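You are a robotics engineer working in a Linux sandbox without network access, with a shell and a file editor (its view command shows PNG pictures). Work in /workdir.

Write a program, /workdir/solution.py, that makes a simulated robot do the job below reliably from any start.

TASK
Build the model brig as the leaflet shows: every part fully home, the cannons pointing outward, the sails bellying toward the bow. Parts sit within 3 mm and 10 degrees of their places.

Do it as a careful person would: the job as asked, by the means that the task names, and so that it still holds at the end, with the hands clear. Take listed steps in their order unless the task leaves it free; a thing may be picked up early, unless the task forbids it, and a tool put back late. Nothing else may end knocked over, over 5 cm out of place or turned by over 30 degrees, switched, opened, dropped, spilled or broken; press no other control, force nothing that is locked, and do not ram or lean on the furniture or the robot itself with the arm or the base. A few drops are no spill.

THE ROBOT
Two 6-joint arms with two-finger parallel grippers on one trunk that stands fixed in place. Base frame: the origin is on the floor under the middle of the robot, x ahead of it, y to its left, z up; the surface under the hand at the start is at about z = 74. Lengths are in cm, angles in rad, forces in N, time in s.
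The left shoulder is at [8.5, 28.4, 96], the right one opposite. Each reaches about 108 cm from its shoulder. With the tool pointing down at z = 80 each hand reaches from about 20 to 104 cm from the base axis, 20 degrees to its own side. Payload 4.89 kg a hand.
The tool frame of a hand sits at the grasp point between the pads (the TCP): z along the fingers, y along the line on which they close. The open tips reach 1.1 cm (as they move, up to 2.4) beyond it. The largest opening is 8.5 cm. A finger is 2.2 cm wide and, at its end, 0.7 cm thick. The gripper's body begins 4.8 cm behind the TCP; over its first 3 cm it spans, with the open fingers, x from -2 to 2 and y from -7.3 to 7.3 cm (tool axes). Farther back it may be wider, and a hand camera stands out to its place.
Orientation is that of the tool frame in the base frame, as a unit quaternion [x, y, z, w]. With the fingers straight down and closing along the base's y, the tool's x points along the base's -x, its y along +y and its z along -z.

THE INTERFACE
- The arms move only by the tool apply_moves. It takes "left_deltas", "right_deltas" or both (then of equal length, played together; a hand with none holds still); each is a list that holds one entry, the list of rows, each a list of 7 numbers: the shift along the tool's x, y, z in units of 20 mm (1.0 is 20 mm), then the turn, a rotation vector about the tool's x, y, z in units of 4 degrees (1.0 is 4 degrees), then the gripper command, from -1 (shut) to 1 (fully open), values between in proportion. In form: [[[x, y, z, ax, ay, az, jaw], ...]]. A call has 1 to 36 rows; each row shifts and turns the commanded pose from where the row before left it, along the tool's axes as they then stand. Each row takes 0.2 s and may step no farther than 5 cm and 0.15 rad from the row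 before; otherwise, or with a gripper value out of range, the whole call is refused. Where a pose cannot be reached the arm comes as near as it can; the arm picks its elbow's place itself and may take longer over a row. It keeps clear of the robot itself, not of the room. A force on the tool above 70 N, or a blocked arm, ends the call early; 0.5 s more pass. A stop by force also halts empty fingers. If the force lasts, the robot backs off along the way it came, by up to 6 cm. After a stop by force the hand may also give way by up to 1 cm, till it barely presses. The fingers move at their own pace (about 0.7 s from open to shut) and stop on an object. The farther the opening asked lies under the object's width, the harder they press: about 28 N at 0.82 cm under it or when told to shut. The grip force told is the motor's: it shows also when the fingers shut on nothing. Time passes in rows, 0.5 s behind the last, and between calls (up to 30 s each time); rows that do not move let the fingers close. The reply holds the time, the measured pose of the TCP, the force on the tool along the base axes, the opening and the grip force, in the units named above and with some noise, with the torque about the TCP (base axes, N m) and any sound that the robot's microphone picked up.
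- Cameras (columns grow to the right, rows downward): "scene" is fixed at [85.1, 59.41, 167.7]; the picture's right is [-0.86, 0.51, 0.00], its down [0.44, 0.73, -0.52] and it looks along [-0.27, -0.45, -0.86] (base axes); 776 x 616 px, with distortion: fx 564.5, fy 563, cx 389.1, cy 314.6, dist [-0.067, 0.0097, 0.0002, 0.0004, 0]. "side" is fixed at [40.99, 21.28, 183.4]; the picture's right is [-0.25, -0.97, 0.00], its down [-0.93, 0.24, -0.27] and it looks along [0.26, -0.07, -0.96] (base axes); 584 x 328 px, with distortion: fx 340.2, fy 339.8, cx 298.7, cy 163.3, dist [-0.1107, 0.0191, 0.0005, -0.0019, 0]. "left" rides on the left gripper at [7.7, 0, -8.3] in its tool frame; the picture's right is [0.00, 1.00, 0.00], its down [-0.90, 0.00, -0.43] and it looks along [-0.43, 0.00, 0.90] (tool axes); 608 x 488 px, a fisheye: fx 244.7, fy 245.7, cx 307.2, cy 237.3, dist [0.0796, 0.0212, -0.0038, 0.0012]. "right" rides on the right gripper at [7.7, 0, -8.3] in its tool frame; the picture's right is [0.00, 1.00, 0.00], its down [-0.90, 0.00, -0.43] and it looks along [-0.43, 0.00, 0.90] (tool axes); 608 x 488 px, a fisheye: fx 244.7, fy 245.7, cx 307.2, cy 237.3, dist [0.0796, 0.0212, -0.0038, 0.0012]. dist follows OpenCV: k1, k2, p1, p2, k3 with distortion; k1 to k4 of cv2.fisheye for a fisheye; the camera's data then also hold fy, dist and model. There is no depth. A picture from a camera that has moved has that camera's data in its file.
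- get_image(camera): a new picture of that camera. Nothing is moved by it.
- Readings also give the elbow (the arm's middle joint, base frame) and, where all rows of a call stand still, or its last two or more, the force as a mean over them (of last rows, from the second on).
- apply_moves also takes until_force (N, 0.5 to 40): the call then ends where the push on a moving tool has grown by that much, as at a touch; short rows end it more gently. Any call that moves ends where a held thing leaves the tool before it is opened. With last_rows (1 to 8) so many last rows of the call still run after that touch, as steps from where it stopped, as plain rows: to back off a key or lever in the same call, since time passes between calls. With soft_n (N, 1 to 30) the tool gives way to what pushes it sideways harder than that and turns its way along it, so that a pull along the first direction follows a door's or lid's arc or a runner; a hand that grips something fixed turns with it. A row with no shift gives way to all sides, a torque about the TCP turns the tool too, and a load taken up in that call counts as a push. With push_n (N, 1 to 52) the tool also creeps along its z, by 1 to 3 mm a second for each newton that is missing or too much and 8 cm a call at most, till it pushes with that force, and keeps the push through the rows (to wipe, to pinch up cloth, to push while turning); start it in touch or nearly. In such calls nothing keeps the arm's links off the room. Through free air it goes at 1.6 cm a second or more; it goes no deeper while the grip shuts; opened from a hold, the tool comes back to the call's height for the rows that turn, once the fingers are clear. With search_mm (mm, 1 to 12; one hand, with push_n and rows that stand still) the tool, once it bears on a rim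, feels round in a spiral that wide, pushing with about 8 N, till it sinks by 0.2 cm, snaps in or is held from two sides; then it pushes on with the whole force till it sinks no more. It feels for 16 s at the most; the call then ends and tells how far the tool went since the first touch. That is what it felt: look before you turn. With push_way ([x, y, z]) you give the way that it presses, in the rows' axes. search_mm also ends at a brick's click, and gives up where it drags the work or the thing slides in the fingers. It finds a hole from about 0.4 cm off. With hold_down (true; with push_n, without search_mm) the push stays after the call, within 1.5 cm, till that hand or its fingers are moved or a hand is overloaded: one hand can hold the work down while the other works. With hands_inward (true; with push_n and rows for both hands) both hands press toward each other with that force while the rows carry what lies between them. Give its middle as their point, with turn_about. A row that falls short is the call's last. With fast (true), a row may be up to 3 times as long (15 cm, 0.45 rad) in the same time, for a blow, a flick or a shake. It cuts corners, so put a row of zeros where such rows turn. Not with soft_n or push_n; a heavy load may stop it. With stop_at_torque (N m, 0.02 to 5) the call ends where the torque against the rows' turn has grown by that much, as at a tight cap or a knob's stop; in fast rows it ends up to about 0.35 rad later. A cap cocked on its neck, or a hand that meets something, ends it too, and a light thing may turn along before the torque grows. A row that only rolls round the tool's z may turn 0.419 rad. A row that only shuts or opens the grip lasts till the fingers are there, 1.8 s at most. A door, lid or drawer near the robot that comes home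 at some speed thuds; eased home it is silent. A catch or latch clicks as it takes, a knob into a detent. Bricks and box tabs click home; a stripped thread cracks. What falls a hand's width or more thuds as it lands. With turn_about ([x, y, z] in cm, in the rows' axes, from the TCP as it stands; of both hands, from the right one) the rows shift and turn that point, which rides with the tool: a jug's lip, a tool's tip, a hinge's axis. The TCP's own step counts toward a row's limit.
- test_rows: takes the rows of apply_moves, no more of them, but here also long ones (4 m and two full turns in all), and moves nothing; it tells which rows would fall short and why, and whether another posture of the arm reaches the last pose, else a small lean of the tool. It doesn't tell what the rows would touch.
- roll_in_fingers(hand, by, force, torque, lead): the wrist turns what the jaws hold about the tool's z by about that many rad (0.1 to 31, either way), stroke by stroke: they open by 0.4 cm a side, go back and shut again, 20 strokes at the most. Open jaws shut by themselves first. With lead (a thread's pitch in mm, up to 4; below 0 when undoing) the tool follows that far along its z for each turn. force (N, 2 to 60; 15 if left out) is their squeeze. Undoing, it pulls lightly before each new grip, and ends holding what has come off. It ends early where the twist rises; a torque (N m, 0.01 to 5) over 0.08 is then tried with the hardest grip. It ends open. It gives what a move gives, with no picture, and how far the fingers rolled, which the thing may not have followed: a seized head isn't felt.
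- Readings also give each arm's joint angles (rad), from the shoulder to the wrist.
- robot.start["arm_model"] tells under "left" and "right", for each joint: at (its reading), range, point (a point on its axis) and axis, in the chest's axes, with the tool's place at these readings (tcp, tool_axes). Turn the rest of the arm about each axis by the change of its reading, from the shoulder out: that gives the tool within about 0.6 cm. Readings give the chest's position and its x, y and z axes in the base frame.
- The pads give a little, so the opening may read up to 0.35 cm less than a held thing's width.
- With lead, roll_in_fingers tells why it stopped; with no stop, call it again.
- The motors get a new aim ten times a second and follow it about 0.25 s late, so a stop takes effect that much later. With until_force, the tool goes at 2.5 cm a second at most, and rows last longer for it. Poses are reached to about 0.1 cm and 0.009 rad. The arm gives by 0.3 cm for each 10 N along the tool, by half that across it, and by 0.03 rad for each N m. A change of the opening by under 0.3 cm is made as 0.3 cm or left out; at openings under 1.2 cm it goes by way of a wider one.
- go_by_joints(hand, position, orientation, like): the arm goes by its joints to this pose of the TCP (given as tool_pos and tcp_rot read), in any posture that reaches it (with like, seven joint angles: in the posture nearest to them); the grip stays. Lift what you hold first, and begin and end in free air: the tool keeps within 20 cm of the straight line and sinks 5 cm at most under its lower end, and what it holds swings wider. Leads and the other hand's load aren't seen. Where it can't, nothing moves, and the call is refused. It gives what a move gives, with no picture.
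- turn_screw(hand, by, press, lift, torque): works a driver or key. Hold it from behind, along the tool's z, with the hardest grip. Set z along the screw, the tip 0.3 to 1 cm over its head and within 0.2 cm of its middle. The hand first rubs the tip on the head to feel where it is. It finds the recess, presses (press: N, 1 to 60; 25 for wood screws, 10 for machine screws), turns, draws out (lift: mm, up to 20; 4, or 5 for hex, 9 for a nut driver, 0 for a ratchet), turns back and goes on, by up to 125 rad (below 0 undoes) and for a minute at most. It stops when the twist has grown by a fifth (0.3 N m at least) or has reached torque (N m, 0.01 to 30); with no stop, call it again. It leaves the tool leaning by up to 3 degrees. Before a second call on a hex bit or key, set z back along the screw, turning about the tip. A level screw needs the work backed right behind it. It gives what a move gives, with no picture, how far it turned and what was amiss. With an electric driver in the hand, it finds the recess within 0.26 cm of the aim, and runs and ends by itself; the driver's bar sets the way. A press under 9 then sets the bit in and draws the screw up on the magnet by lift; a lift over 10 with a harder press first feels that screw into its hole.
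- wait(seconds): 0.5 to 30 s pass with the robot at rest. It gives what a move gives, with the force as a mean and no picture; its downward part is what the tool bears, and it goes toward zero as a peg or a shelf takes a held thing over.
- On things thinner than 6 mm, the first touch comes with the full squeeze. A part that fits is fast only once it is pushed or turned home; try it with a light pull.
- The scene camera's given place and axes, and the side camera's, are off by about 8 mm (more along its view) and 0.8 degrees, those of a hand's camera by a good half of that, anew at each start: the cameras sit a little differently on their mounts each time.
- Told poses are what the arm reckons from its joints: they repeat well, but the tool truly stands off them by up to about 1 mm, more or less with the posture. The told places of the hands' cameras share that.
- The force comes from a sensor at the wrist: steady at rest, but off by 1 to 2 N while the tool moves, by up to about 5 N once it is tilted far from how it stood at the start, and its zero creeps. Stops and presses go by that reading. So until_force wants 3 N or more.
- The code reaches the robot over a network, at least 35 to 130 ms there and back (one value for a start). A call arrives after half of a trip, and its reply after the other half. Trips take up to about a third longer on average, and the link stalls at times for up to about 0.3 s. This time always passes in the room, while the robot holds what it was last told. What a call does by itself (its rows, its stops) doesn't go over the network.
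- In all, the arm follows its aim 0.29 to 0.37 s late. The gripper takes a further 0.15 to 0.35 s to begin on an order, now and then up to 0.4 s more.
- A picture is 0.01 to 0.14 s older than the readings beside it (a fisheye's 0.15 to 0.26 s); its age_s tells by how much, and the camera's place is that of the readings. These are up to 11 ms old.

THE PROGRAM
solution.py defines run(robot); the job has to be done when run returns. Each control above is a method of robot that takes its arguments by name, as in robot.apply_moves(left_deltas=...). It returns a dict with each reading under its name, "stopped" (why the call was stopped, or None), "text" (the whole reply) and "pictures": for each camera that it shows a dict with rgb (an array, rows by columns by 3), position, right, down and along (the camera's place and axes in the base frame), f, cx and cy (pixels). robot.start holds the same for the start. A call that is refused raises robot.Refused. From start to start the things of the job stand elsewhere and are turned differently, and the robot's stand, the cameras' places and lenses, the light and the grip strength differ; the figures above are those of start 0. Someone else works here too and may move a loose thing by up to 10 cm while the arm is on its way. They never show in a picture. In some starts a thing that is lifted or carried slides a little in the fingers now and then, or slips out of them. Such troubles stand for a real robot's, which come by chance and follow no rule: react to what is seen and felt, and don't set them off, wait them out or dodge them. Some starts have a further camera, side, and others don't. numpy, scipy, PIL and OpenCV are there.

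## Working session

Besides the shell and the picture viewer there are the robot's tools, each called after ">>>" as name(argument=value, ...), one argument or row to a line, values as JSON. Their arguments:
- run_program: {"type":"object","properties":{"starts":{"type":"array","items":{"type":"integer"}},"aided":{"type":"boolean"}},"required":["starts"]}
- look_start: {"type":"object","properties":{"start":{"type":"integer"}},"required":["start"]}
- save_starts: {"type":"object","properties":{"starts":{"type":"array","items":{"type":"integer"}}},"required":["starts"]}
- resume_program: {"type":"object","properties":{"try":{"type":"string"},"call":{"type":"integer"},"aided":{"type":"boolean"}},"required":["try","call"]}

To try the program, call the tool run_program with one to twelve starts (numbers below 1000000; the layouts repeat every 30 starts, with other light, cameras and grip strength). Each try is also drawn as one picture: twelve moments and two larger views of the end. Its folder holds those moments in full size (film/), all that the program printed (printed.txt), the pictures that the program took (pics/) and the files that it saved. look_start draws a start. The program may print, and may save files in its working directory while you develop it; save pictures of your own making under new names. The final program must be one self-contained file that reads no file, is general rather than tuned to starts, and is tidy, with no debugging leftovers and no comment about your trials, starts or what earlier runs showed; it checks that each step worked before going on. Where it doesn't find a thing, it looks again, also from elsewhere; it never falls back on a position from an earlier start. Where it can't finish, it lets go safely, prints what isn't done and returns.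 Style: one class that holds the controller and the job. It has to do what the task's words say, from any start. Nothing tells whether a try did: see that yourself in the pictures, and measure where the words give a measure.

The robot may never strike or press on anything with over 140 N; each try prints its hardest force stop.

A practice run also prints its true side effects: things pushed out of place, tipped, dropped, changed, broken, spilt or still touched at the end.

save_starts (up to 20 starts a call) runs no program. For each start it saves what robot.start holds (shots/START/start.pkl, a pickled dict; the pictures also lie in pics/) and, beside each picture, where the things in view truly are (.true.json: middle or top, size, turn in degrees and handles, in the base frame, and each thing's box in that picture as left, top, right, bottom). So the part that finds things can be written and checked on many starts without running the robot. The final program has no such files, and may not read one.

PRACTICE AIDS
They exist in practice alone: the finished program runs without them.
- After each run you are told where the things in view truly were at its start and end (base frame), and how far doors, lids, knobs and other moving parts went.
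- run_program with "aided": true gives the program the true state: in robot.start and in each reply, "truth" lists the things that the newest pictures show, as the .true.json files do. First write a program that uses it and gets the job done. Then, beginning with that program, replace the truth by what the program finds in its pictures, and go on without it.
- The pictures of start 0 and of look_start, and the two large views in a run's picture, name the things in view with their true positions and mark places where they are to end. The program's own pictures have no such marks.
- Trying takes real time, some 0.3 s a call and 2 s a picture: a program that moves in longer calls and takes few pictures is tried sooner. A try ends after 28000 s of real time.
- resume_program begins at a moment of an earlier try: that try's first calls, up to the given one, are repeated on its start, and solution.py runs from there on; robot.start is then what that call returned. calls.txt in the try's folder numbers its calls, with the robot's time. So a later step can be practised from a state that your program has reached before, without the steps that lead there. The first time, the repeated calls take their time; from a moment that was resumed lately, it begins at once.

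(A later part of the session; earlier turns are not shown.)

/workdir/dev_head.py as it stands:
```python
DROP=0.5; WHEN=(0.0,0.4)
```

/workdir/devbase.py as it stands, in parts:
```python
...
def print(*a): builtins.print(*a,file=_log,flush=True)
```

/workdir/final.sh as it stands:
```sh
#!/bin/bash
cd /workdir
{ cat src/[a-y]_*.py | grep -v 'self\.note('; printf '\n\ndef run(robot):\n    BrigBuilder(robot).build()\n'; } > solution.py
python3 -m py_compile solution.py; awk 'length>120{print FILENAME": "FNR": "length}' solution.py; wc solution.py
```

```bash
cd /workdir && sed -n 478,575p runs/023_start81/log.txt | cut -c1-220
```

```text
  [319] t=597 l 9  [65.38 38.79 92.2 ] F [-0.4, 0.0, -1.6] w 4.0 
  [320] picture 88 left
  [321] t=600 l 10  [68.05 40.2  92.23] F [-1.1, -0.3, -0.7] w 4.0 
  [322] picture 89 left
DISCOVER 3 views, case 11 views, missing ['wide sail'] cpu 69.994
   found wide sail [67.14 38.28 76.33] [ 84.4  89.6 -53.7] up -0.43 sc 167 sh 0.58 UNSURE
===== wide sail SEAT [68.02 51.99 80.02] [  0.4   0.4 -89.8] left cost 1.194 w 1.64 3.24 2.54 tool [-0.5   0.    2.67] [  0. 180.   0.] cpu 70.051
  [323] t=606 l 21  [68.02 52.46 88.66] F [0.4, 0.0, -0.8] w 3.28 
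  [324] picture 90 left
approach 0.625 [-0.03  0.03 -0.06] [ 0.1 -0.5 -0.1]
  [325] t=610 l 15 {'until_force': 8} [68.09 52.51 82.66] F [0.3, 0.2, 0.1] w 3.28 
  [326] t=612 l 1  [68.07 52.51 82.67] F [-0.4, 0.5, 0.1] w 1.64 
  [327] t=614 l 8  [68.03 52.52 86.57] F [0.3, 0.5, -1.7] w 1.64 
  [328] t=620 l 27  [65.13  6.98 96.55] F [0.0, 0.2, -1.2] w 1.64 
  [329] picture 91 left
load 0.499 0.499
refit_load 0 shift [0.02 0.04 0.01] turn [-0.35  1.16 -0.23]
support 0.461 [-0.01  0.03]
  [330] t=622 l 4  [64.97  7.14 95.24] F [0.0, 0.2, -0.2] w 1.64 
  [331] t=624 l 6  [65.06  7.06 95.34] F [0.2, -0.4, -1.0] w 1.64 
  [332] t=626 l 6  [64.95  7.14 95.32] F [0.3, -0.3, 0.0] w 1.64 
  [333] t=630 l 17 {'until_force': 6} [65.    7.06 91.72] F [0.8, -0.2, 0.1] w 1.64 stopped in row 17 (left hand): the force on the tool changed by as much as was asked; the commanded pose now lies on the row's line, as 
touch -0.082
  [334] t=631 l 2 {'push_n': 15} [65.03  7.04 91.7 ] F [-1.8, 1.6, 20.0] w 1.64 
  [335] t=632 l 2 {'push_n': 2} [65.04  6.93 91.72] F [-0.2, 0.7, -1.1] w 1.64 stopped in row 2 (left hand): the force on the tool passed its limit at 70 N (the readings are from after the stop); the commanded pose is no
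pushed 15 -0.079
  [336] t=634 l 1  [65.05  6.94 91.75] F [-0.2, 0.8, -1.0] w 2.6 
  [337] t=635 l 5  [65.08  7.18 97.74] F [-0.2, -0.6, -1.3] w 2.6 
  [338] picture 92 left
shows wide sail 0.652 1.796
===== wide sail RELAY [67.14 38.28 76.33] [ 84.4  89.6 -53.7] left cost 1.851 w 1.64 3.24 2.54 tool [-1.02  0.   -1.46] [ 68.9   0.  166.3] cpu 73.457
  [339] t=645 l 32  [66.92 41.18 83.56] F [0.2, 0.5, -0.6] w 3.28 
  [340] picture 93 left
approach 0.497 [-0.01 -0.03 -0.01] [-0.   0.   0.1]
  [341] t=648 l 14 {'until_force': 8} [67.16 39.12 77.9 ] F [0.4, -0.2, -0.4] w 3.28 
  [342] t=650 l 1  [67.16 39.12 77.92] F [0.4, 0.1, -0.7] w 1.68 
  [343] t=652 l 8  [67.14 39.25 81.83] F [0.8, -0.3, -0.8] w 1.68 
SET_DOWN
  [344] t=653 l 1  [67.14 39.24 81.81] F [0.7, -0.3, -0.9] w 1.68 
  [345] t=661 l 36  [47.49 12.17 82.75] F [-0.4, -0.1, -0.8] w 1.68 
  [346] t=662 l 3  [47.51 12.12 79.6 ] F [-0.8, -0.1, -0.7] w 1.68 
  [347] picture 94 left
load 0.6 0.6
refit_load 0 shift [ 0.11 -0.01  0.03] turn [ 0.13 -0.29 -0.59]
  [348] t=664 l 3  [47.55 11.98 78.94] F [-1.0, -0.6, -0.9] w 1.68 
  [349] t=665 l 1  [47.54 11.99 78.94] F [-1.0, -0.5, -1.0] w 1.68 
  [350] t=667 l 13 {'until_force': 4} [47.55 12.   77.97] F [-0.3, -1.2, -0.9] w 1.68 stopped in row 7 (left hand): the force on the tool changed by as much as was asked; the commanded pose now lies on the row's line, as
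  [351] t=668 l 1  [47.55 12.   77.97] F [-0.2, -0.9, -1.5] w 2.56 
  [352] t=670 l 6  [47.49  9.61 83.5 ] F [-0.6, -0.3, -1.9] w 2.56 
EXAMINE
  [353] t=673 l 11  [46.52 14.13 92.41] F [1.3, 0.4, -1.7] w 2.56 
  [354] picture 95 left
  [355] t=676 l 9  [45.8  12.68 92.41] F [0.5, 0.5, -1.6] w 2.56 
  [356] picture 96 left
  [357] t=678 l 9  [46.57 11.19 92.33] F [-0.4, -0.1, -2.1] w 2.56 
  [358] picture 97 left
DISCOVER 3 views, case 12 views, missing ['wide sail'] cpu 76.318
   found wide sail [47.6  13.11 76.39] [-85.5  88.3  55.5] up -0.42 sc 111 sh 0.70 UNSURE
===== wide sail SEAT [47.6  13.11 76.39] [-85.5  88.3  55.5] left cost 3.665 w 1.64 3.24 2.54 tool [-2.12  0.    2.34] [  0. 120.   0.] cpu 78.04
  [359] t=685 l 14  [47.88 21.03 80.74] F [2.4, 0.4, -0.2] w 3.28 
  [360] picture 98 left
approach 0.628 [-0.02  0.02 -0.02] [ 0.1  0.2 -0.1]
  [361] t=688 l 13 {'until_force': 8} [47.65 16.14 77.46] F [1.9, 0.7, -0.4] w 3.28 
  [362] t=690 l 1  [47.65 16.14 77.46] F [2.0, 0.5, -0.4] w 1.68 
  [363] t=692 l 8  [47.64 16.18 81.29] F [1.5, 0.3, -0.6] w 1.68 
  [364] t=700 l 36  [65.11 25.61 95.99] F [1.2, 0.6, -0.2] w 1.64 
  [365] t=701 l 1  [65.12 25.61 96.02] F [1.4, 0.8, -0.5] w 1.64 
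  [366] picture 99 left
load 0.274 0.379
refit_load 0 shift [ 0.36  0.07 -0.04] turn [-0.72  3.32  0.03]
support 0.513 [-0.03 -0.01]
  [367] t=703 l 3  [65.   25.51 95.07] F [1.4, 0.7, -1.1] w 1.64 
  [368] t=705 l 5  [64.99 25.48 95.09] F [1.5, 0.9, -1.3] w 1.64 
  [369] t=708 l 17 {'until_force': 6} [65.   25.47 92.94] F [1.3, 0.2, -0.4] w 1.64 stopped in row 11 (left hand): the force on the tool changed by as much as was asked; the commanded pose now lies on the row's line, as 
touch 1.346
  [370] t=712 l 2 {'push_n': 12, 'search_mm': 3} [65.04 25.7  91.41] F [1.4, 0.1, 1.3] w 1.64 stopped in row 2 (left hand): it sank and bears again, or is held from two sides; the commanded pose is now the measured one
searched -0.127
  [371] t=712 l 2 {'push_n': 15} [65.09 25.79 91.38] F [-0.2, 0.9, 17.5] w 1.64 
  [372] t=714 l 2 {'push_n': 2} [65.04 25.72 91.42] F [1.3, 0.7, 3.9] w 1.64 
pushed 15 -0.113
  [373] t=715 l 1  [65.03 25.72 91.43] F [1.1, 0.6, -0.3] w 2.56 
  [374] t=717 l 6  [65.08 31.11 93.84] F [1.3, 0.5, -0.8] w 2.56 
  [375] picture 100 left
shows wide sail 0.533 2.48
EXAMINE
  [376] t=722 l 21  [ 38.09  62.01 106.03] F [0.3, -0.5, -0.8] w 2.56 
  [377] t=725 r 12  [ 45.07 -20.44  90.86] F [-1.5, -0.1, -0.2] w 1.68 
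  [378] picture 101 right
  [379] t=728 r 10  [ 48.08 -20.26  90.44] F [-2.0, -0.7, 0.5] w 1.68 
  [380] picture 102 right
  [381] t=731 r 9  [ 46.73 -17.76  90.37] F [-0.3, -0.4, 0.3] w 1.68 
  [382] picture 103 right
DISCOVER 3 views, case 13 views, missing ['topmast'] cpu 80.3
   found topmast [ 44.95 -20.27  74.79] [-0.   0.1 29.2] up 1.00 sc 41 sh 0.67 UNSURE
===== topmast SEAT [ 44.95 -20.27  74.79] [-0.   0.1 29.2] left cost 0.09 w 0.6 2.2 1.5 tool [0.   0.   9.09] [127.3 127.3   0. ] cpu 80.745
  [383] t=735 r 15  [ 37.99 -61.98 106.  ] F [-0.2, 0.4, 0.1] w 1.68 
  [384] t=740 l 21  [ 45.19 -20.21  90.06] F [0.3, -0.6, -1.0] w 2.16 
  [385] picture 104 left
```

```bash
cd /workdir && grep -H "passed its limit\|blocked" runs/0*/log.txt | cut -c1-150; grep -c "push_n': 2}" runs/01[2-9]*/log.txt runs/02*/log.txt | awk -F: '{s+=$2} END{print s}'; ls runs/023_start81 runs/023_start81/film | head -40; cat runs/023_start81/printed.txt; sed -n 333,337p runs/023_start81/calls.txt | cut -c1-400
```

```text
runs/017_start33/log.txt:  [418] t=743 l 2  [80.34 18.19 99.71] F [-0.7, -0.3, 0.6] w 0.6 stopped in row 2 (left hand): the force on the tool passed i
runs/020_start69/log.txt:  [829] t=1500 l 6  [78.63  8.31 95.64] F [-2.4, 0.7, 5.8] w 0.81 stopped in row 6 (left hand): the force on the tool passed 
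runs/020_start69/log.txt:  [838] t=1529 l 22 {'until_force': 6} [78.5   8.22 95.5 ] F [0.3, -1.4, 1.1] w 0.81 stopped in row 3 (left hand): the force 
runs/021_start87/log.txt:  [414] t=787 l 8 {'until_force': 8} [63.2   2.95 80.39] F [-0.2, 0.0, 0.1] w 3.04 stopped in row 3 (left hand): the force on
runs/023_start81/log.txt:  [335] t=632 l 2 {'push_n': 2} [65.04  6.93 91.72] F [-0.2, 0.7, -1.1] w 1.64 stopped in row 2 (left hand): the force on the
522
runs/023_start81:
calls.txt
film
film.png
log.txt
pics
printed.txt
shots.pkl
shots00.pkl
shots01.pkl
shots02.pkl
solution.py

runs/023_start81/film:
00_0s.png
01_40s.png
02_85s.png
03_110s.png
04_161s.png
05_232s.png
06_327s.png
07_455s.png
08_630s.png
09_740s.png
10_869s.png
11_979s.png
The brig is built.
333 630.2 s apply_moves
334 631.3 s apply_moves
335 632.3 s apply_moves
336 633.6 s apply_moves
337 635.2 s apply_moves
```

```bash
cd /workdir && echo -n > dev_head.py && ./final.sh && cat src/a_geom.py src/b_shape.py src/d_arm.py src/e_view.py; python3 -m pyflakes solution.py 2>&1 | head
```

```text
 1895 12290 98330 solution.py
"""Builds the model brig of the leaflet with a two-armed robot.

Every part has a shape model. The hand cameras find the parts by fitting these models to their
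pictures, a planner picks the hand and the grip that suit both the part and its seat, and the
part is eased into the seat by touch. Lengths are in cm, poses are 4 x 4 matrices.
"""
import contextlib
import functools
import itertools
from types import SimpleNamespace as Record

import cv2
import numpy as np
from scipy.spatial import ConvexHull, KDTree
from scipy.spatial.transform import Rotation

cv2.setNumThreads(1)
X, Y, Z = np.eye(3)
HANDS = ('left', 'right')


# ---------------------------------------------------------------------------------- poses

def norm(v):
    return np.sqrt((v * v).sum(-1))


def unit(v):
    return v / (norm(v)[..., None] + 1e-12)


def pose(at=(0, 0, 0), turn=(0, 0, 0)):
    """The pose with this place and this rotation vector."""
    out = np.eye(4)
    out[:3, :3] = cv2.Rodrigues(np.array(turn, float))[0]
    out[:3, 3] = at
    return out


def spin(axis, degrees):
    return pose(turn=np.radians(degrees) * axis)


def swing(start, end):
    """The smallest rotation that takes one direction to another."""
    axis = np.cross(start, end)
    angle = np.arctan2(norm(axis), start @ end)
    return pose(turn=angle * unit(axis if norm(axis) > 1e-9 else np.cross(start, (0.6, 0.8, 0))))


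def nudged(place, shift=(0, 0, 0), turn=(0, 0, 0), about=None):
    """A pose turned about a point (its own origin if none is given) and shifted, in outer axes."""
    about = place[:3, 3] if about is None else about
    return pose(about + shift, turn) @ pose(-about) @ place


def inverse(p):
    out = np.eye(4)
    out[:3, :3] = p[:3, :3].T
    out[:3, 3] = -p[:3, 3] @ p[:3, :3]
    return out


def carry(p, points):
    """Points of a frame, seen from the frame in which it has the pose p, or each of a stack of poses."""
    return points @ p[..., :3, :3].swapaxes(-1, -2) + (p[:3, 3] if p.ndim == 2 else p[:, None, :3, 3])


def turn_of(p):
    return Rotation.from_matrix(p[:3, :3]).as_rotvec()


def angle_between(a, b):
    """The angle between two poses, in degrees."""
    return np.degrees(np.arccos(np.clip(((a[:3, :3] * b[:3, :3]).sum() - 1) / 2, -1, 1)))


# --------------------------------------------------------------------------------- shapes

# For each paint: how far its hue scatters, and its colour from deep shade to full light.
PAINTS = {'red': (0.16, (40, 16, 9), (80, 20, 12), (125, 35, 25), (150, 90, 70)),
          'brass': (0.13, (70, 45, 8), (120, 88, 20), (150, 120, 45), (200, 180, 110)),
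          'black': (0.09, (15, 12, 10), (46, 43, 36), (80, 72, 60), (115, 112, 105)),
          'brown': (0.09, (40, 26, 14), (85, 58, 37), (120, 92, 67), (160, 135, 110)),
          'tan': (0.07, (95, 66, 32), (140, 108, 62), (184, 155, 108), (215, 195, 150)),
          'white': (0.05, (95, 92, 78), (150, 152, 140), (192, 185, 175), (230, 228, 222)),
          'blue': (0.08, (30, 52, 95), (55, 93, 158), (75, 105, 160), (115, 135, 175)),
          'cloth': (0.05, (72, 76, 50), (112, 102, 72), (145, 130, 99), (175, 155, 120), (195, 187, 160),
                    (245, 225, 200)),
          'wheel': (0.08, (60, 38, 16), (100, 70, 35), (130, 100, 58), (160, 130, 85)),
          'mat': (0.05, (20, 40, 25), (42, 74, 50), (70, 115, 92), (100, 145, 122)),
          'table': (0.045, (135, 100, 68), (190, 155, 120), (215, 175, 140), (215, 200, 175)),
          'shadow': (0.06, (35, 20, 10), (57, 35, 20)),
          'print': (0.1, (192, 185, 175))}


def box(sx, sy, z0, z1, x=0.0, y=0.0):
    return np.array(list(itertools.product((x - sx / 2, x + sx / 2), (y - sy / 2, y + sy / 2), (z0, z1))))


def lathe(profile, start=(0, 0, 0), axis=Z, sides=16):
    """Rings (distance along the axis, radius) round an axis."""
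    u = unit(np.cross(axis, Y if abs(axis[1]) < 0.9 else X))
    a = np.arange(sides)[:, None] * 2 * np.pi / sides
    ring = np.cos(a) * u + np.sin(a) * np.cross(axis, u)
    return np.concatenate([np.array(start) + t * axis + r * ring for t, r in profile])


def peg(side, z0, z1, taper):
    """A square peg whose end at z1 is chamfered."""
    tip = side - 1.2 * abs(taper)
    return np.vstack([box(side, side, z0, z1 - taper), box(tip, tip, z1, z1)])


def mirrored(points, axis):
    return np.vstack([points, np.array(points) * (1 - 2 * axis)])


def make_solid(pieces):
    """A rigid body made of convex pieces, each given by its corners."""
    hulls = [ConvexHull(piece) for piece in pieces]
    faces = [np.unique(hull.equations.round(4) + 0.0, axis=0, return_inverse=True) for hull in hulls]
    corners = np.vstack(pieces)
    middle = (corners.min(0) + corners.max(0)) / 2
    return Record(hulls=hulls, face_of=[f[1].ravel() for f in faces], corners=corners, middle=middle,
                  planes=np.vstack([f[0] for f in faces]).astype(np.float32),
                  first=np.cumsum([0] + [len(f[0]) for f in faces[:-1]]), radius=norm(corners - middle).max())


def distance(solid, points):
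    """How far points lie outside a solid (a little too short off its corners)."""
    above = solid.planes[:, :3] @ points.astype(np.float32).T + solid.planes[:, 3:]
    return np.min([piece.max(0) for piece in np.split(above, solid.first[1:])], axis=0)


def hides(solid, points, eye, grown=-0.015):
    """Which points the solid, grown by so much, hides from the eye."""
    out = np.zeros(len(points), bool)
    near = np.flatnonzero(norm(np.cross(unit(points - eye), solid.middle - eye)) < solid.radius + 0.3)
    if len(near):
        offset = solid.planes[:, 3] - np.float32(grown)
        a = points[near].astype(np.float32) @ solid.planes[:, :3].T + offset
        b = solid.planes[:, :3] @ eye.astype(np.float32) + offset
        t = a / (a - b + np.float32(1e-9))
        enters = np.maximum.reduceat(np.where(a > 0, np.where(b > 0, 2, t), 0), solid.first, axis=1)
        leaves = np.minimum.reduceat(np.where((a <= 0) & (b > 0), t, 1), solid.first, axis=1)
        out[near] = (enters < leaves).any(1)
    return out


def edge_points(hull, face_of, planes, spacing):
    """Rows of point, way along the edge, its two faces and whether it is a sharp one."""
    rows = []
    for i, j in zip(*np.nonzero(face_of[:, None] < face_of[hull.neighbors])):
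        f, g = face_of[i], face_of[hull.neighbors[i, j]]
        a, b = hull.points[np.delete(hull.simplices[i], j)]
        count = max(1, round(norm(b - a) / spacing))
        rest = [*unit(b - a), f, g, planes[f, :3] @ planes[g, :3] < 0.8]
        rows += [[*(a + (k + 0.5) / count * (b - a)), *rest] for k in range(count)]
    return np.array(rows)


def skin_points(hull, spacing):
    """Rows of point, normal and the area that it stands for."""
    a, b, c = hull.points[hull.simplices].transpose(1, 0, 2)
    area = norm(np.cross(b - a, c - a)) / 2
    k = np.arange(max(6, round(area.sum() / spacing ** 2)))
    i = np.searchsorted(np.cumsum(area), (k + 0.5) / len(k) * area.sum())
    u, v = np.sqrt((k * 0.7549 + 0.5) % 1)[:, None], ((k * 0.5698 + 0.5) % 1)[:, None]
    at = a[i] + u * (b[i] - a[i] + v * (c[i] - b[i]))
    return np.c_[at, hull.equations[i, :3], np.full(len(k), area.sum() / len(k))]


def make_shape(pieces, spacing):
    """A solid of painted pieces, with points spread over its edges and its skin."""
    shape = make_solid([corners for corners, _ in pieces])
    edges, skin = [], []
    for hull, face_of, first, (_, paint) in zip(shape.hulls, shape.face_of, shape.first, pieces):
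        edges.append(edge_points(hull, face_of + first, shape.planes, min(spacing, 0.5) / 2))
        rows = skin_points(hull, spacing)
        skin.append(np.c_[rows, np.full(len(rows), list(PAINTS).index(paint))])
    edges, skin = np.vstack(edges), np.vstack(skin)
    edges = edges[distance(shape, edges[:, :3]) > -0.02]
    skin = skin[distance(shape, skin[:, :3] + 0.01 * skin[:, 3:6]) > 0]
    cloud = np.vstack([edges[edges[:, 8] > 0, :3], skin[:, :3], shape.corners])
    shape.cloud = cloud[np.unique(np.round(cloud / spacing), axis=0, return_index=True)[1]]
    shared = KDTree(edges[:, :3]).query(edges[:, :3], 2)[0][:, 1] < 1e-6
    edges = edges[~shared]
    shape.edge_at, shape.edge_way = edges[:, :3], edges[:, 3:6]
    shape.edge_faces, shape.edge_sharp = edges[:, 6:8].astype(int), edges[:, 8] > 0
    shape.skin_at, shape.skin_way = skin[:, :3], skin[:, 3:6]
    shape.skin_area, shape.skin_paint = skin[:, 6], skin[:, 7].astype(int)
    shape.pieces, shape.shown = pieces, None
    return shape


def outline(shape, eye):
    """The edge points that show from the eye, and the ways along them."""
    front = (shape.planes[:, :3] @ eye + shape.planes[:, 3] > 0)[shape.edge_faces]
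    i = np.flatnonzero((front[:, 0] != front[:, 1]) | (front[:, 0] & shape.edge_sharp))
    i = i[~hides(shape, shape.edge_at[i], eye)]
    return shape.edge_at[i], shape.edge_way[i]


ROUND = np.array([[np.sqrt(1 - z * z) * np.cos(2.4 * k), np.sqrt(1 - z * z) * np.sin(2.4 * k), z]
                  for k, z in enumerate(np.linspace(-0.993, 0.993, 140))], np.float32)


def shown_areas(shape, ways, pick):
    """How much of the picked skin points' areas shows to eyes far out along these ways."""
    if shape.shown is None:
        shape.shown = np.float32(np.maximum(ROUND @ shape.skin_way.T, 0) * shape.skin_area)
        for way, areas in zip(ROUND, shape.shown):
            i = np.flatnonzero(areas)
            areas[i] *= ~hides(shape, shape.skin_at[i], shape.middle + 40 * way)
    return shape.shown[:, pick][(ways @ ROUND.T).argmax(-1)]


# ------------------------------------------------------------------------------- the arms

CAMERA = np.array([7.7, 0, -8.3])
DOWN = np.diag([-1.0, 1, -1, 1])
FULL_OPENING = 8.5
GOOD_GRIP, POOR_GRIP = 2.6, 7.0


def tip_of(opening):
    """How far the fingertips reach beyond the TCP."""
    return np.sqrt(5.75 ** 2 - (opening / 2 - 0.57) ** 2) - 3.3


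def hand_solid(opening):
    """Fingers, gripper, wrist, the camera and the casing opposite it, in the tool's frame."""
    return _hand_solid(round(float(np.clip(opening, 0, FULL_OPENING)), 1))


@functools.lru_cache(maxsize=None)
def _hand_solid(opening):
    y, z = opening / 2, tip_of(opening)
    pad = [(1.1, y, z), (1.1, y + 0.75, z), (1.1, y, z - 3.75), (1.1, y + 0.75, z - 3.75)]
    back = [(0.8, y + 0.75, z - 0.6), (0.8, y + 1.3, z - 2.2), (0.8, y + 1.4, z - 4), (0.8, y + 0.6, z - 4)]
    links = [(1.95, y + 0.5, z - 4.2), (1.95, y + 1.6, z - 3.7), (1.95, y + 3.2, z - 4.6), (1.95, y + 3.2, z - 5.7),
             (1.95, 0.6, -8), (1.95, 6.2 + y / 4, -7.5), (1.95, 5.5, -10.5)]
    fingers = [mirrored(piece, X) * (1, side, 1) for piece in (pad, back, links) for side in (1, -1)]
    body = np.vstack([box(4, 4, -4.8, -4.8), lathe([(-7.5, 3.9), (-14, 4.1)], sides=8)])
    camera = np.vstack([box(4.2, 4.4, -11.5, -9.0, 8.4), box(2, 4.4, -7.9, -7.9, 9.0), box(2, 4, -13.5, -11, 3.5)])
    casing = np.vstack([box(3, 4, -13.3, -7.8, -4.6), box(1, 1.2, -17.5, -17.5, -4.7)])
    solid = make_solid(fingers + [body, lathe([(-14, 4.4), (-30, 4.8)], sides=8), camera, casing])
    solid.screen = make_solid(fingers + [body])
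    return solid


def arm_posture(hand, tool):
    """The elbow, the wrist's two joints, the hand's roll and the reach to spare.

    None if the pose is out of reach or brings the wrist too near the trunk.
    """
    side = 1 if hand == 'right' else -1
    base, along = np.array([6.0, -42.0 * side, 96.0]), tool[:3, 2]
    wrist = tool[:3, 3] - 24.2 * along
    x, y, _ = wrist - base
    if np.hypot(x, y) < 25:
        return None
    azimuth = np.arctan2(y, x) - side * np.arcsin(13.4 / np.hypot(x, y))
    outward, left = np.array([np.cos(azimuth), np.sin(azimuth), 0]), np.array([-np.sin(azimuth), np.cos(azimuth), 0])
    link = np.cross(along, left)
    if norm(link) < 0.4:
        return None
    link = unit(link)
    bend = wrist - 10 * link - 13.4 * side * left
    span = norm(bend - base)
    roll = np.arctan2(tool[:3, 1] @ link, -tool[:3, 0] @ link)
    if not 25 < span < 81.2 or abs(roll) > 2.98 or link @ outward < -0.3:
        return None
    if any(x < 22 and z < 89.5 for x, _, z in (bend, wrist - 10 * link, wrist)):
        return None
    rise = np.arctan2(bend[2] - base[2], (bend - base) @ outward)
    rise += np.arccos((span ** 2 + 42.5 ** 2 - 39.2 ** 2) / (2 * 42.5 * span))
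    elbow = base + 42.5 * (np.cos(rise) * outward + np.sin(rise) * Z)
    return Record(joints=np.array([elbow, bend, wrist - 10 * link, wrist]), roll=roll, spare=81.7 - span)


def grips_of(kind):
    """The ways to hold a part: the tool's pose in its frame, the width and how poor the hold is."""
    if kind.grips is None:
        tools, widths, costs = [], [], []
        for axis, width, middle, breadth, height, reluctance in kind.faces:
            a, b = np.meshgrid(*[np.linspace(-0.9, 0.9, 9)] * 2)
            up = X if axis[2] else Z
            patch = a.reshape(-1, 1) * breadth * np.cross(axis, up) + b.reshape(-1, 1) * height * up
            ample = min(4 * breadth * height, 2.2 * min(2 * breadth, 2.2))
            for tilt, sense in itertools.product(range(0, 360, 15), (1, -1)):
                frame = pose(middle)
                frame[:3, :3] = spin(axis, tilt)[:3, :3] @ np.c_[np.cross(up, sense * axis), sense * axis, -up]
                x, _, z = (patch @ frame[:3, :3]).T
                for aside, reach in itertools.product((0, 0.25, -0.25, 0.5, -0.5, 0.9, -0.9),
                                                      (-0.4, -0.15, 0.1, 0.35, 0.6, 0.9, 1.2)):
                    area = np.mean((abs(x - aside) < 1.1) & (z < reach)) * 4 * breadth * height
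                    if area > min(0.8, 0.7 * ample) and reach < z.max() + 0.45:
                        tools.append(frame @ pose((aside, 0, reach - tip_of(width))))
                        widths.append(width)
                        costs.append(reluctance + 1.2 * (1 - min(area / ample, 1)) + 0.4 * abs(aside) - 0.02 * reach)
        tips = [box(2.2, width + 1.5, tip_of(width), tip_of(width))[::2] for width in widths]
        kind.grips = Record(tools=np.array(tools), widths=np.array(widths), costs=np.array(costs), tips=np.array(tips),
                            fits={})
    return kind.grips


def grip_fits(kind, i):
    """Whether the fingers get to this grip without touching the rest of the part."""
    grips = kind.grips
    if i not in grips.fits:
        cloud = carry(inverse(grips.tools[i]), kind.shape.cloud)
        solid = hand_solid(grips.widths[i] + 0.6)
        grips.fits[i] = all(distance(solid, cloud + back * Z).min() > 0.1 for back in (0, 1.5))
    return grips.fits[i]


def between(start, end, stride, winding=0):
    """Poses from start to end, at most a row apart; the hand rolls `winding` more full turns."""
    tilt = swing(start[:3, 2], end[:3, 2])
    rest = inverse(tilt @ start) @ end
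    roll, tilt = np.arctan2(rest[1, 0], rest[0, 0]) + 2 * np.pi * winding, turn_of(tilt)
    shift = end[:3, 3] - start[:3, 3]
    count = int(max(norm(shift) / stride, np.hypot(roll, norm(tilt)) / 0.14)) + 1
    return [nudged(start, t * shift, t * tilt) @ pose(turn=t * roll * Z) for t in np.arange(1, count + 1) / count]


def aiming(target, away, yaw, tilt):
    """The tool's pose that has its camera look at a target from so far, leaning by `tilt` degrees."""
    tool = spin(Z, yaw) @ DOWN @ spin(Y, -tilt)
    return pose(target - carry(tool, CAMERA + away * Z)) @ tool


# ------------------------------------------------------------------------------- pictures

def tones(rgb):
    """Brightness, redness and yellowness."""
    red, green, blue = np.moveaxis(np.log(rgb + np.float32(12)), -1, 0)
    return np.stack([(red + green + blue) / 3, red - green, green - blue], -1)


def balance(rgb):
    """The gains that give the mat its usual colour in this picture."""
    pixels = rgb[::4, ::4].reshape(-1, 3)
    _, redness, yellowness = tones(pixels).T
    green = pixels[(redness < -0.27) & (abs(yellowness - 0.24) < 0.16)]
    return np.float32(PAINTS['mat'][3] / np.percentile(green, 55, axis=0) if len(green) > 300 else (1, 1, 1))


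def make_view(picture, mount, screens=()):
    """One picture of a hand's fisheye camera, with the solids known to stand before it."""
    told = pose(picture['position'])
    told[:3, :3] = Rotation.from_matrix(np.c_[picture['right'], picture['down'], picture['along']]).as_matrix()
    return Record(rgb=picture['rgb'], told=told, pose=told @ mount, screens=list(screens), lens=picture['dist'],
                  focal=np.array([picture['f'], picture['fy']]), centre=np.array([picture['cx'], picture['cy']]),
                  smooth=cv2.GaussianBlur(picture['rgb'], (0, 0), 0.6), gains=balance(picture['rgb']))


def project(view, points):
    q = (points - view.pose[:3, 3]) @ view.pose[:3, :3]
    r = np.sqrt(q[..., 0] ** 2 + q[..., 1] ** 2) + 1e-9
    t = np.arctan2(r, q[..., 2])
    k, s = view.lens, np.minimum(t * t, 3)
    bent = t * (1 + s * (k[0] + s * (k[1] + s * (k[2] + s * k[3]))))
    return q[..., :2] * (bent / r)[..., None] * view.focal + view.centre


def in_frame(view, pixels):
    height, width = view.rgb.shape[:2]
    return ((norm(pixels - view.centre) < 1.2 * view.focal[0]) & (pixels > 4).all(-1)
            & (pixels[..., 0] < width - 5) & (pixels[..., 1] < height - 5))


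def sees(view, points, others=()):
    """Which points lie in the picture, hidden neither by the hand nor by these other solids."""
    seen = in_frame(view, project(view, points))
    for solid, place in itertools.chain(view.screens, others):
        back, i = inverse(place), np.flatnonzero(seen)
        seen[i] = ~hides(solid, carry(back, points[i]), carry(back, view.pose[:3, 3]), 0.03)
    return seen


def sample(image, pixels):
    pixels = pixels.astype(np.float32)
    return cv2.remap(image, pixels[..., 0], pixels[..., 1], cv2.INTER_LINEAR, None, cv2.BORDER_REPLICATE)


def colours_at(view, grid):
    """The balanced colours that show at a grid's points; what is overexposed stays white."""
    return np.minimum(sample(view.smooth, project(view, grid)) * view.gains, 255 * view.gains.min())
python3.13: No module named pyflakes
```

```bash
cd /workdir && grep -n "note\|open(\|pickle\|truth\|DROP\|print(" solution.py; python3 - <<'EOF'
import ast,re
src=open('solution.py').read(); tree=ast.parse(src)
for n in ast.walk(tree):
    if isinstance(n,ast.FunctionDef):
        if len(re.findall(r'\b'+n.name+r'\b',src))<2 and n.name not in('run','__init__'): print('unused function',n.name)
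        st={x.id for x in ast.walk(n) if isinstance(x,ast.Name) and isinstance(x.ctx,ast.Store)}|{a.arg for a in n.args.args}
        ld={x.id for x in ast.walk(n) if isinstance(x,ast.Name) and isinstance(x.ctx,ast.Load)}
        if st-ld-{'_','self'}: print(n.name,'unused',st-ld-{'_','self'})
print([n.name for n in tree.body if isinstance(n,ast.ClassDef)])
EOF
tail -22 solution.py; cp solution.py old/final1.py
```

```text
744:        return np.where(over_mat(mat, points, -0.6), BACKDROPS['mat'], BACKDROPS['table'] * on_table)
752:BACKDROPS = {name: 0 if name == 'print' else i + 1 for i, name in enumerate(PAINTS)}
787:        odds = [evidence_table()[evidence_rows(BACKDROPS[name], colours), shape.skin_paint]
825:        mask = cv2.fillConvexPoly(np.zeros_like(chart.rows, np.uint8), contour, BACKDROPS[paint] + 1)
1885:            print('The robot refused a move:', refusal)
1891:        print('Not fitted: ' + ', '.join(undone) if undone else 'The brig is built.')
['BrigBuilder']
        """Looks the finished ship over; a seat whose part does not show counts as empty."""
        views = self.look_round(carry(self.hull.place, 8 * Z), 30, 30)
        for seat in self.seats:
            if not self.shows(seat.part, views):
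                seat.part = None

    def build(self):
        try:
            if self.survey() and all(map(self.fill, self.steps)):
                self.inspect()
        except self.robot.Refused as refusal:
            print('The robot refused a move:', refusal)
        for hand in HANDS:
            if self.load[hand]:
                self.set_down(hand, self.load[hand].place, 0)
            self.park(hand)
        undone = [seat.kind.name for seat in self.seats if seat.part is None]
        print('Not fitted: ' + ', '.join(undone) if undone else 'The brig is built.')


def run(robot):
    BrigBuilder(robot).build()
```

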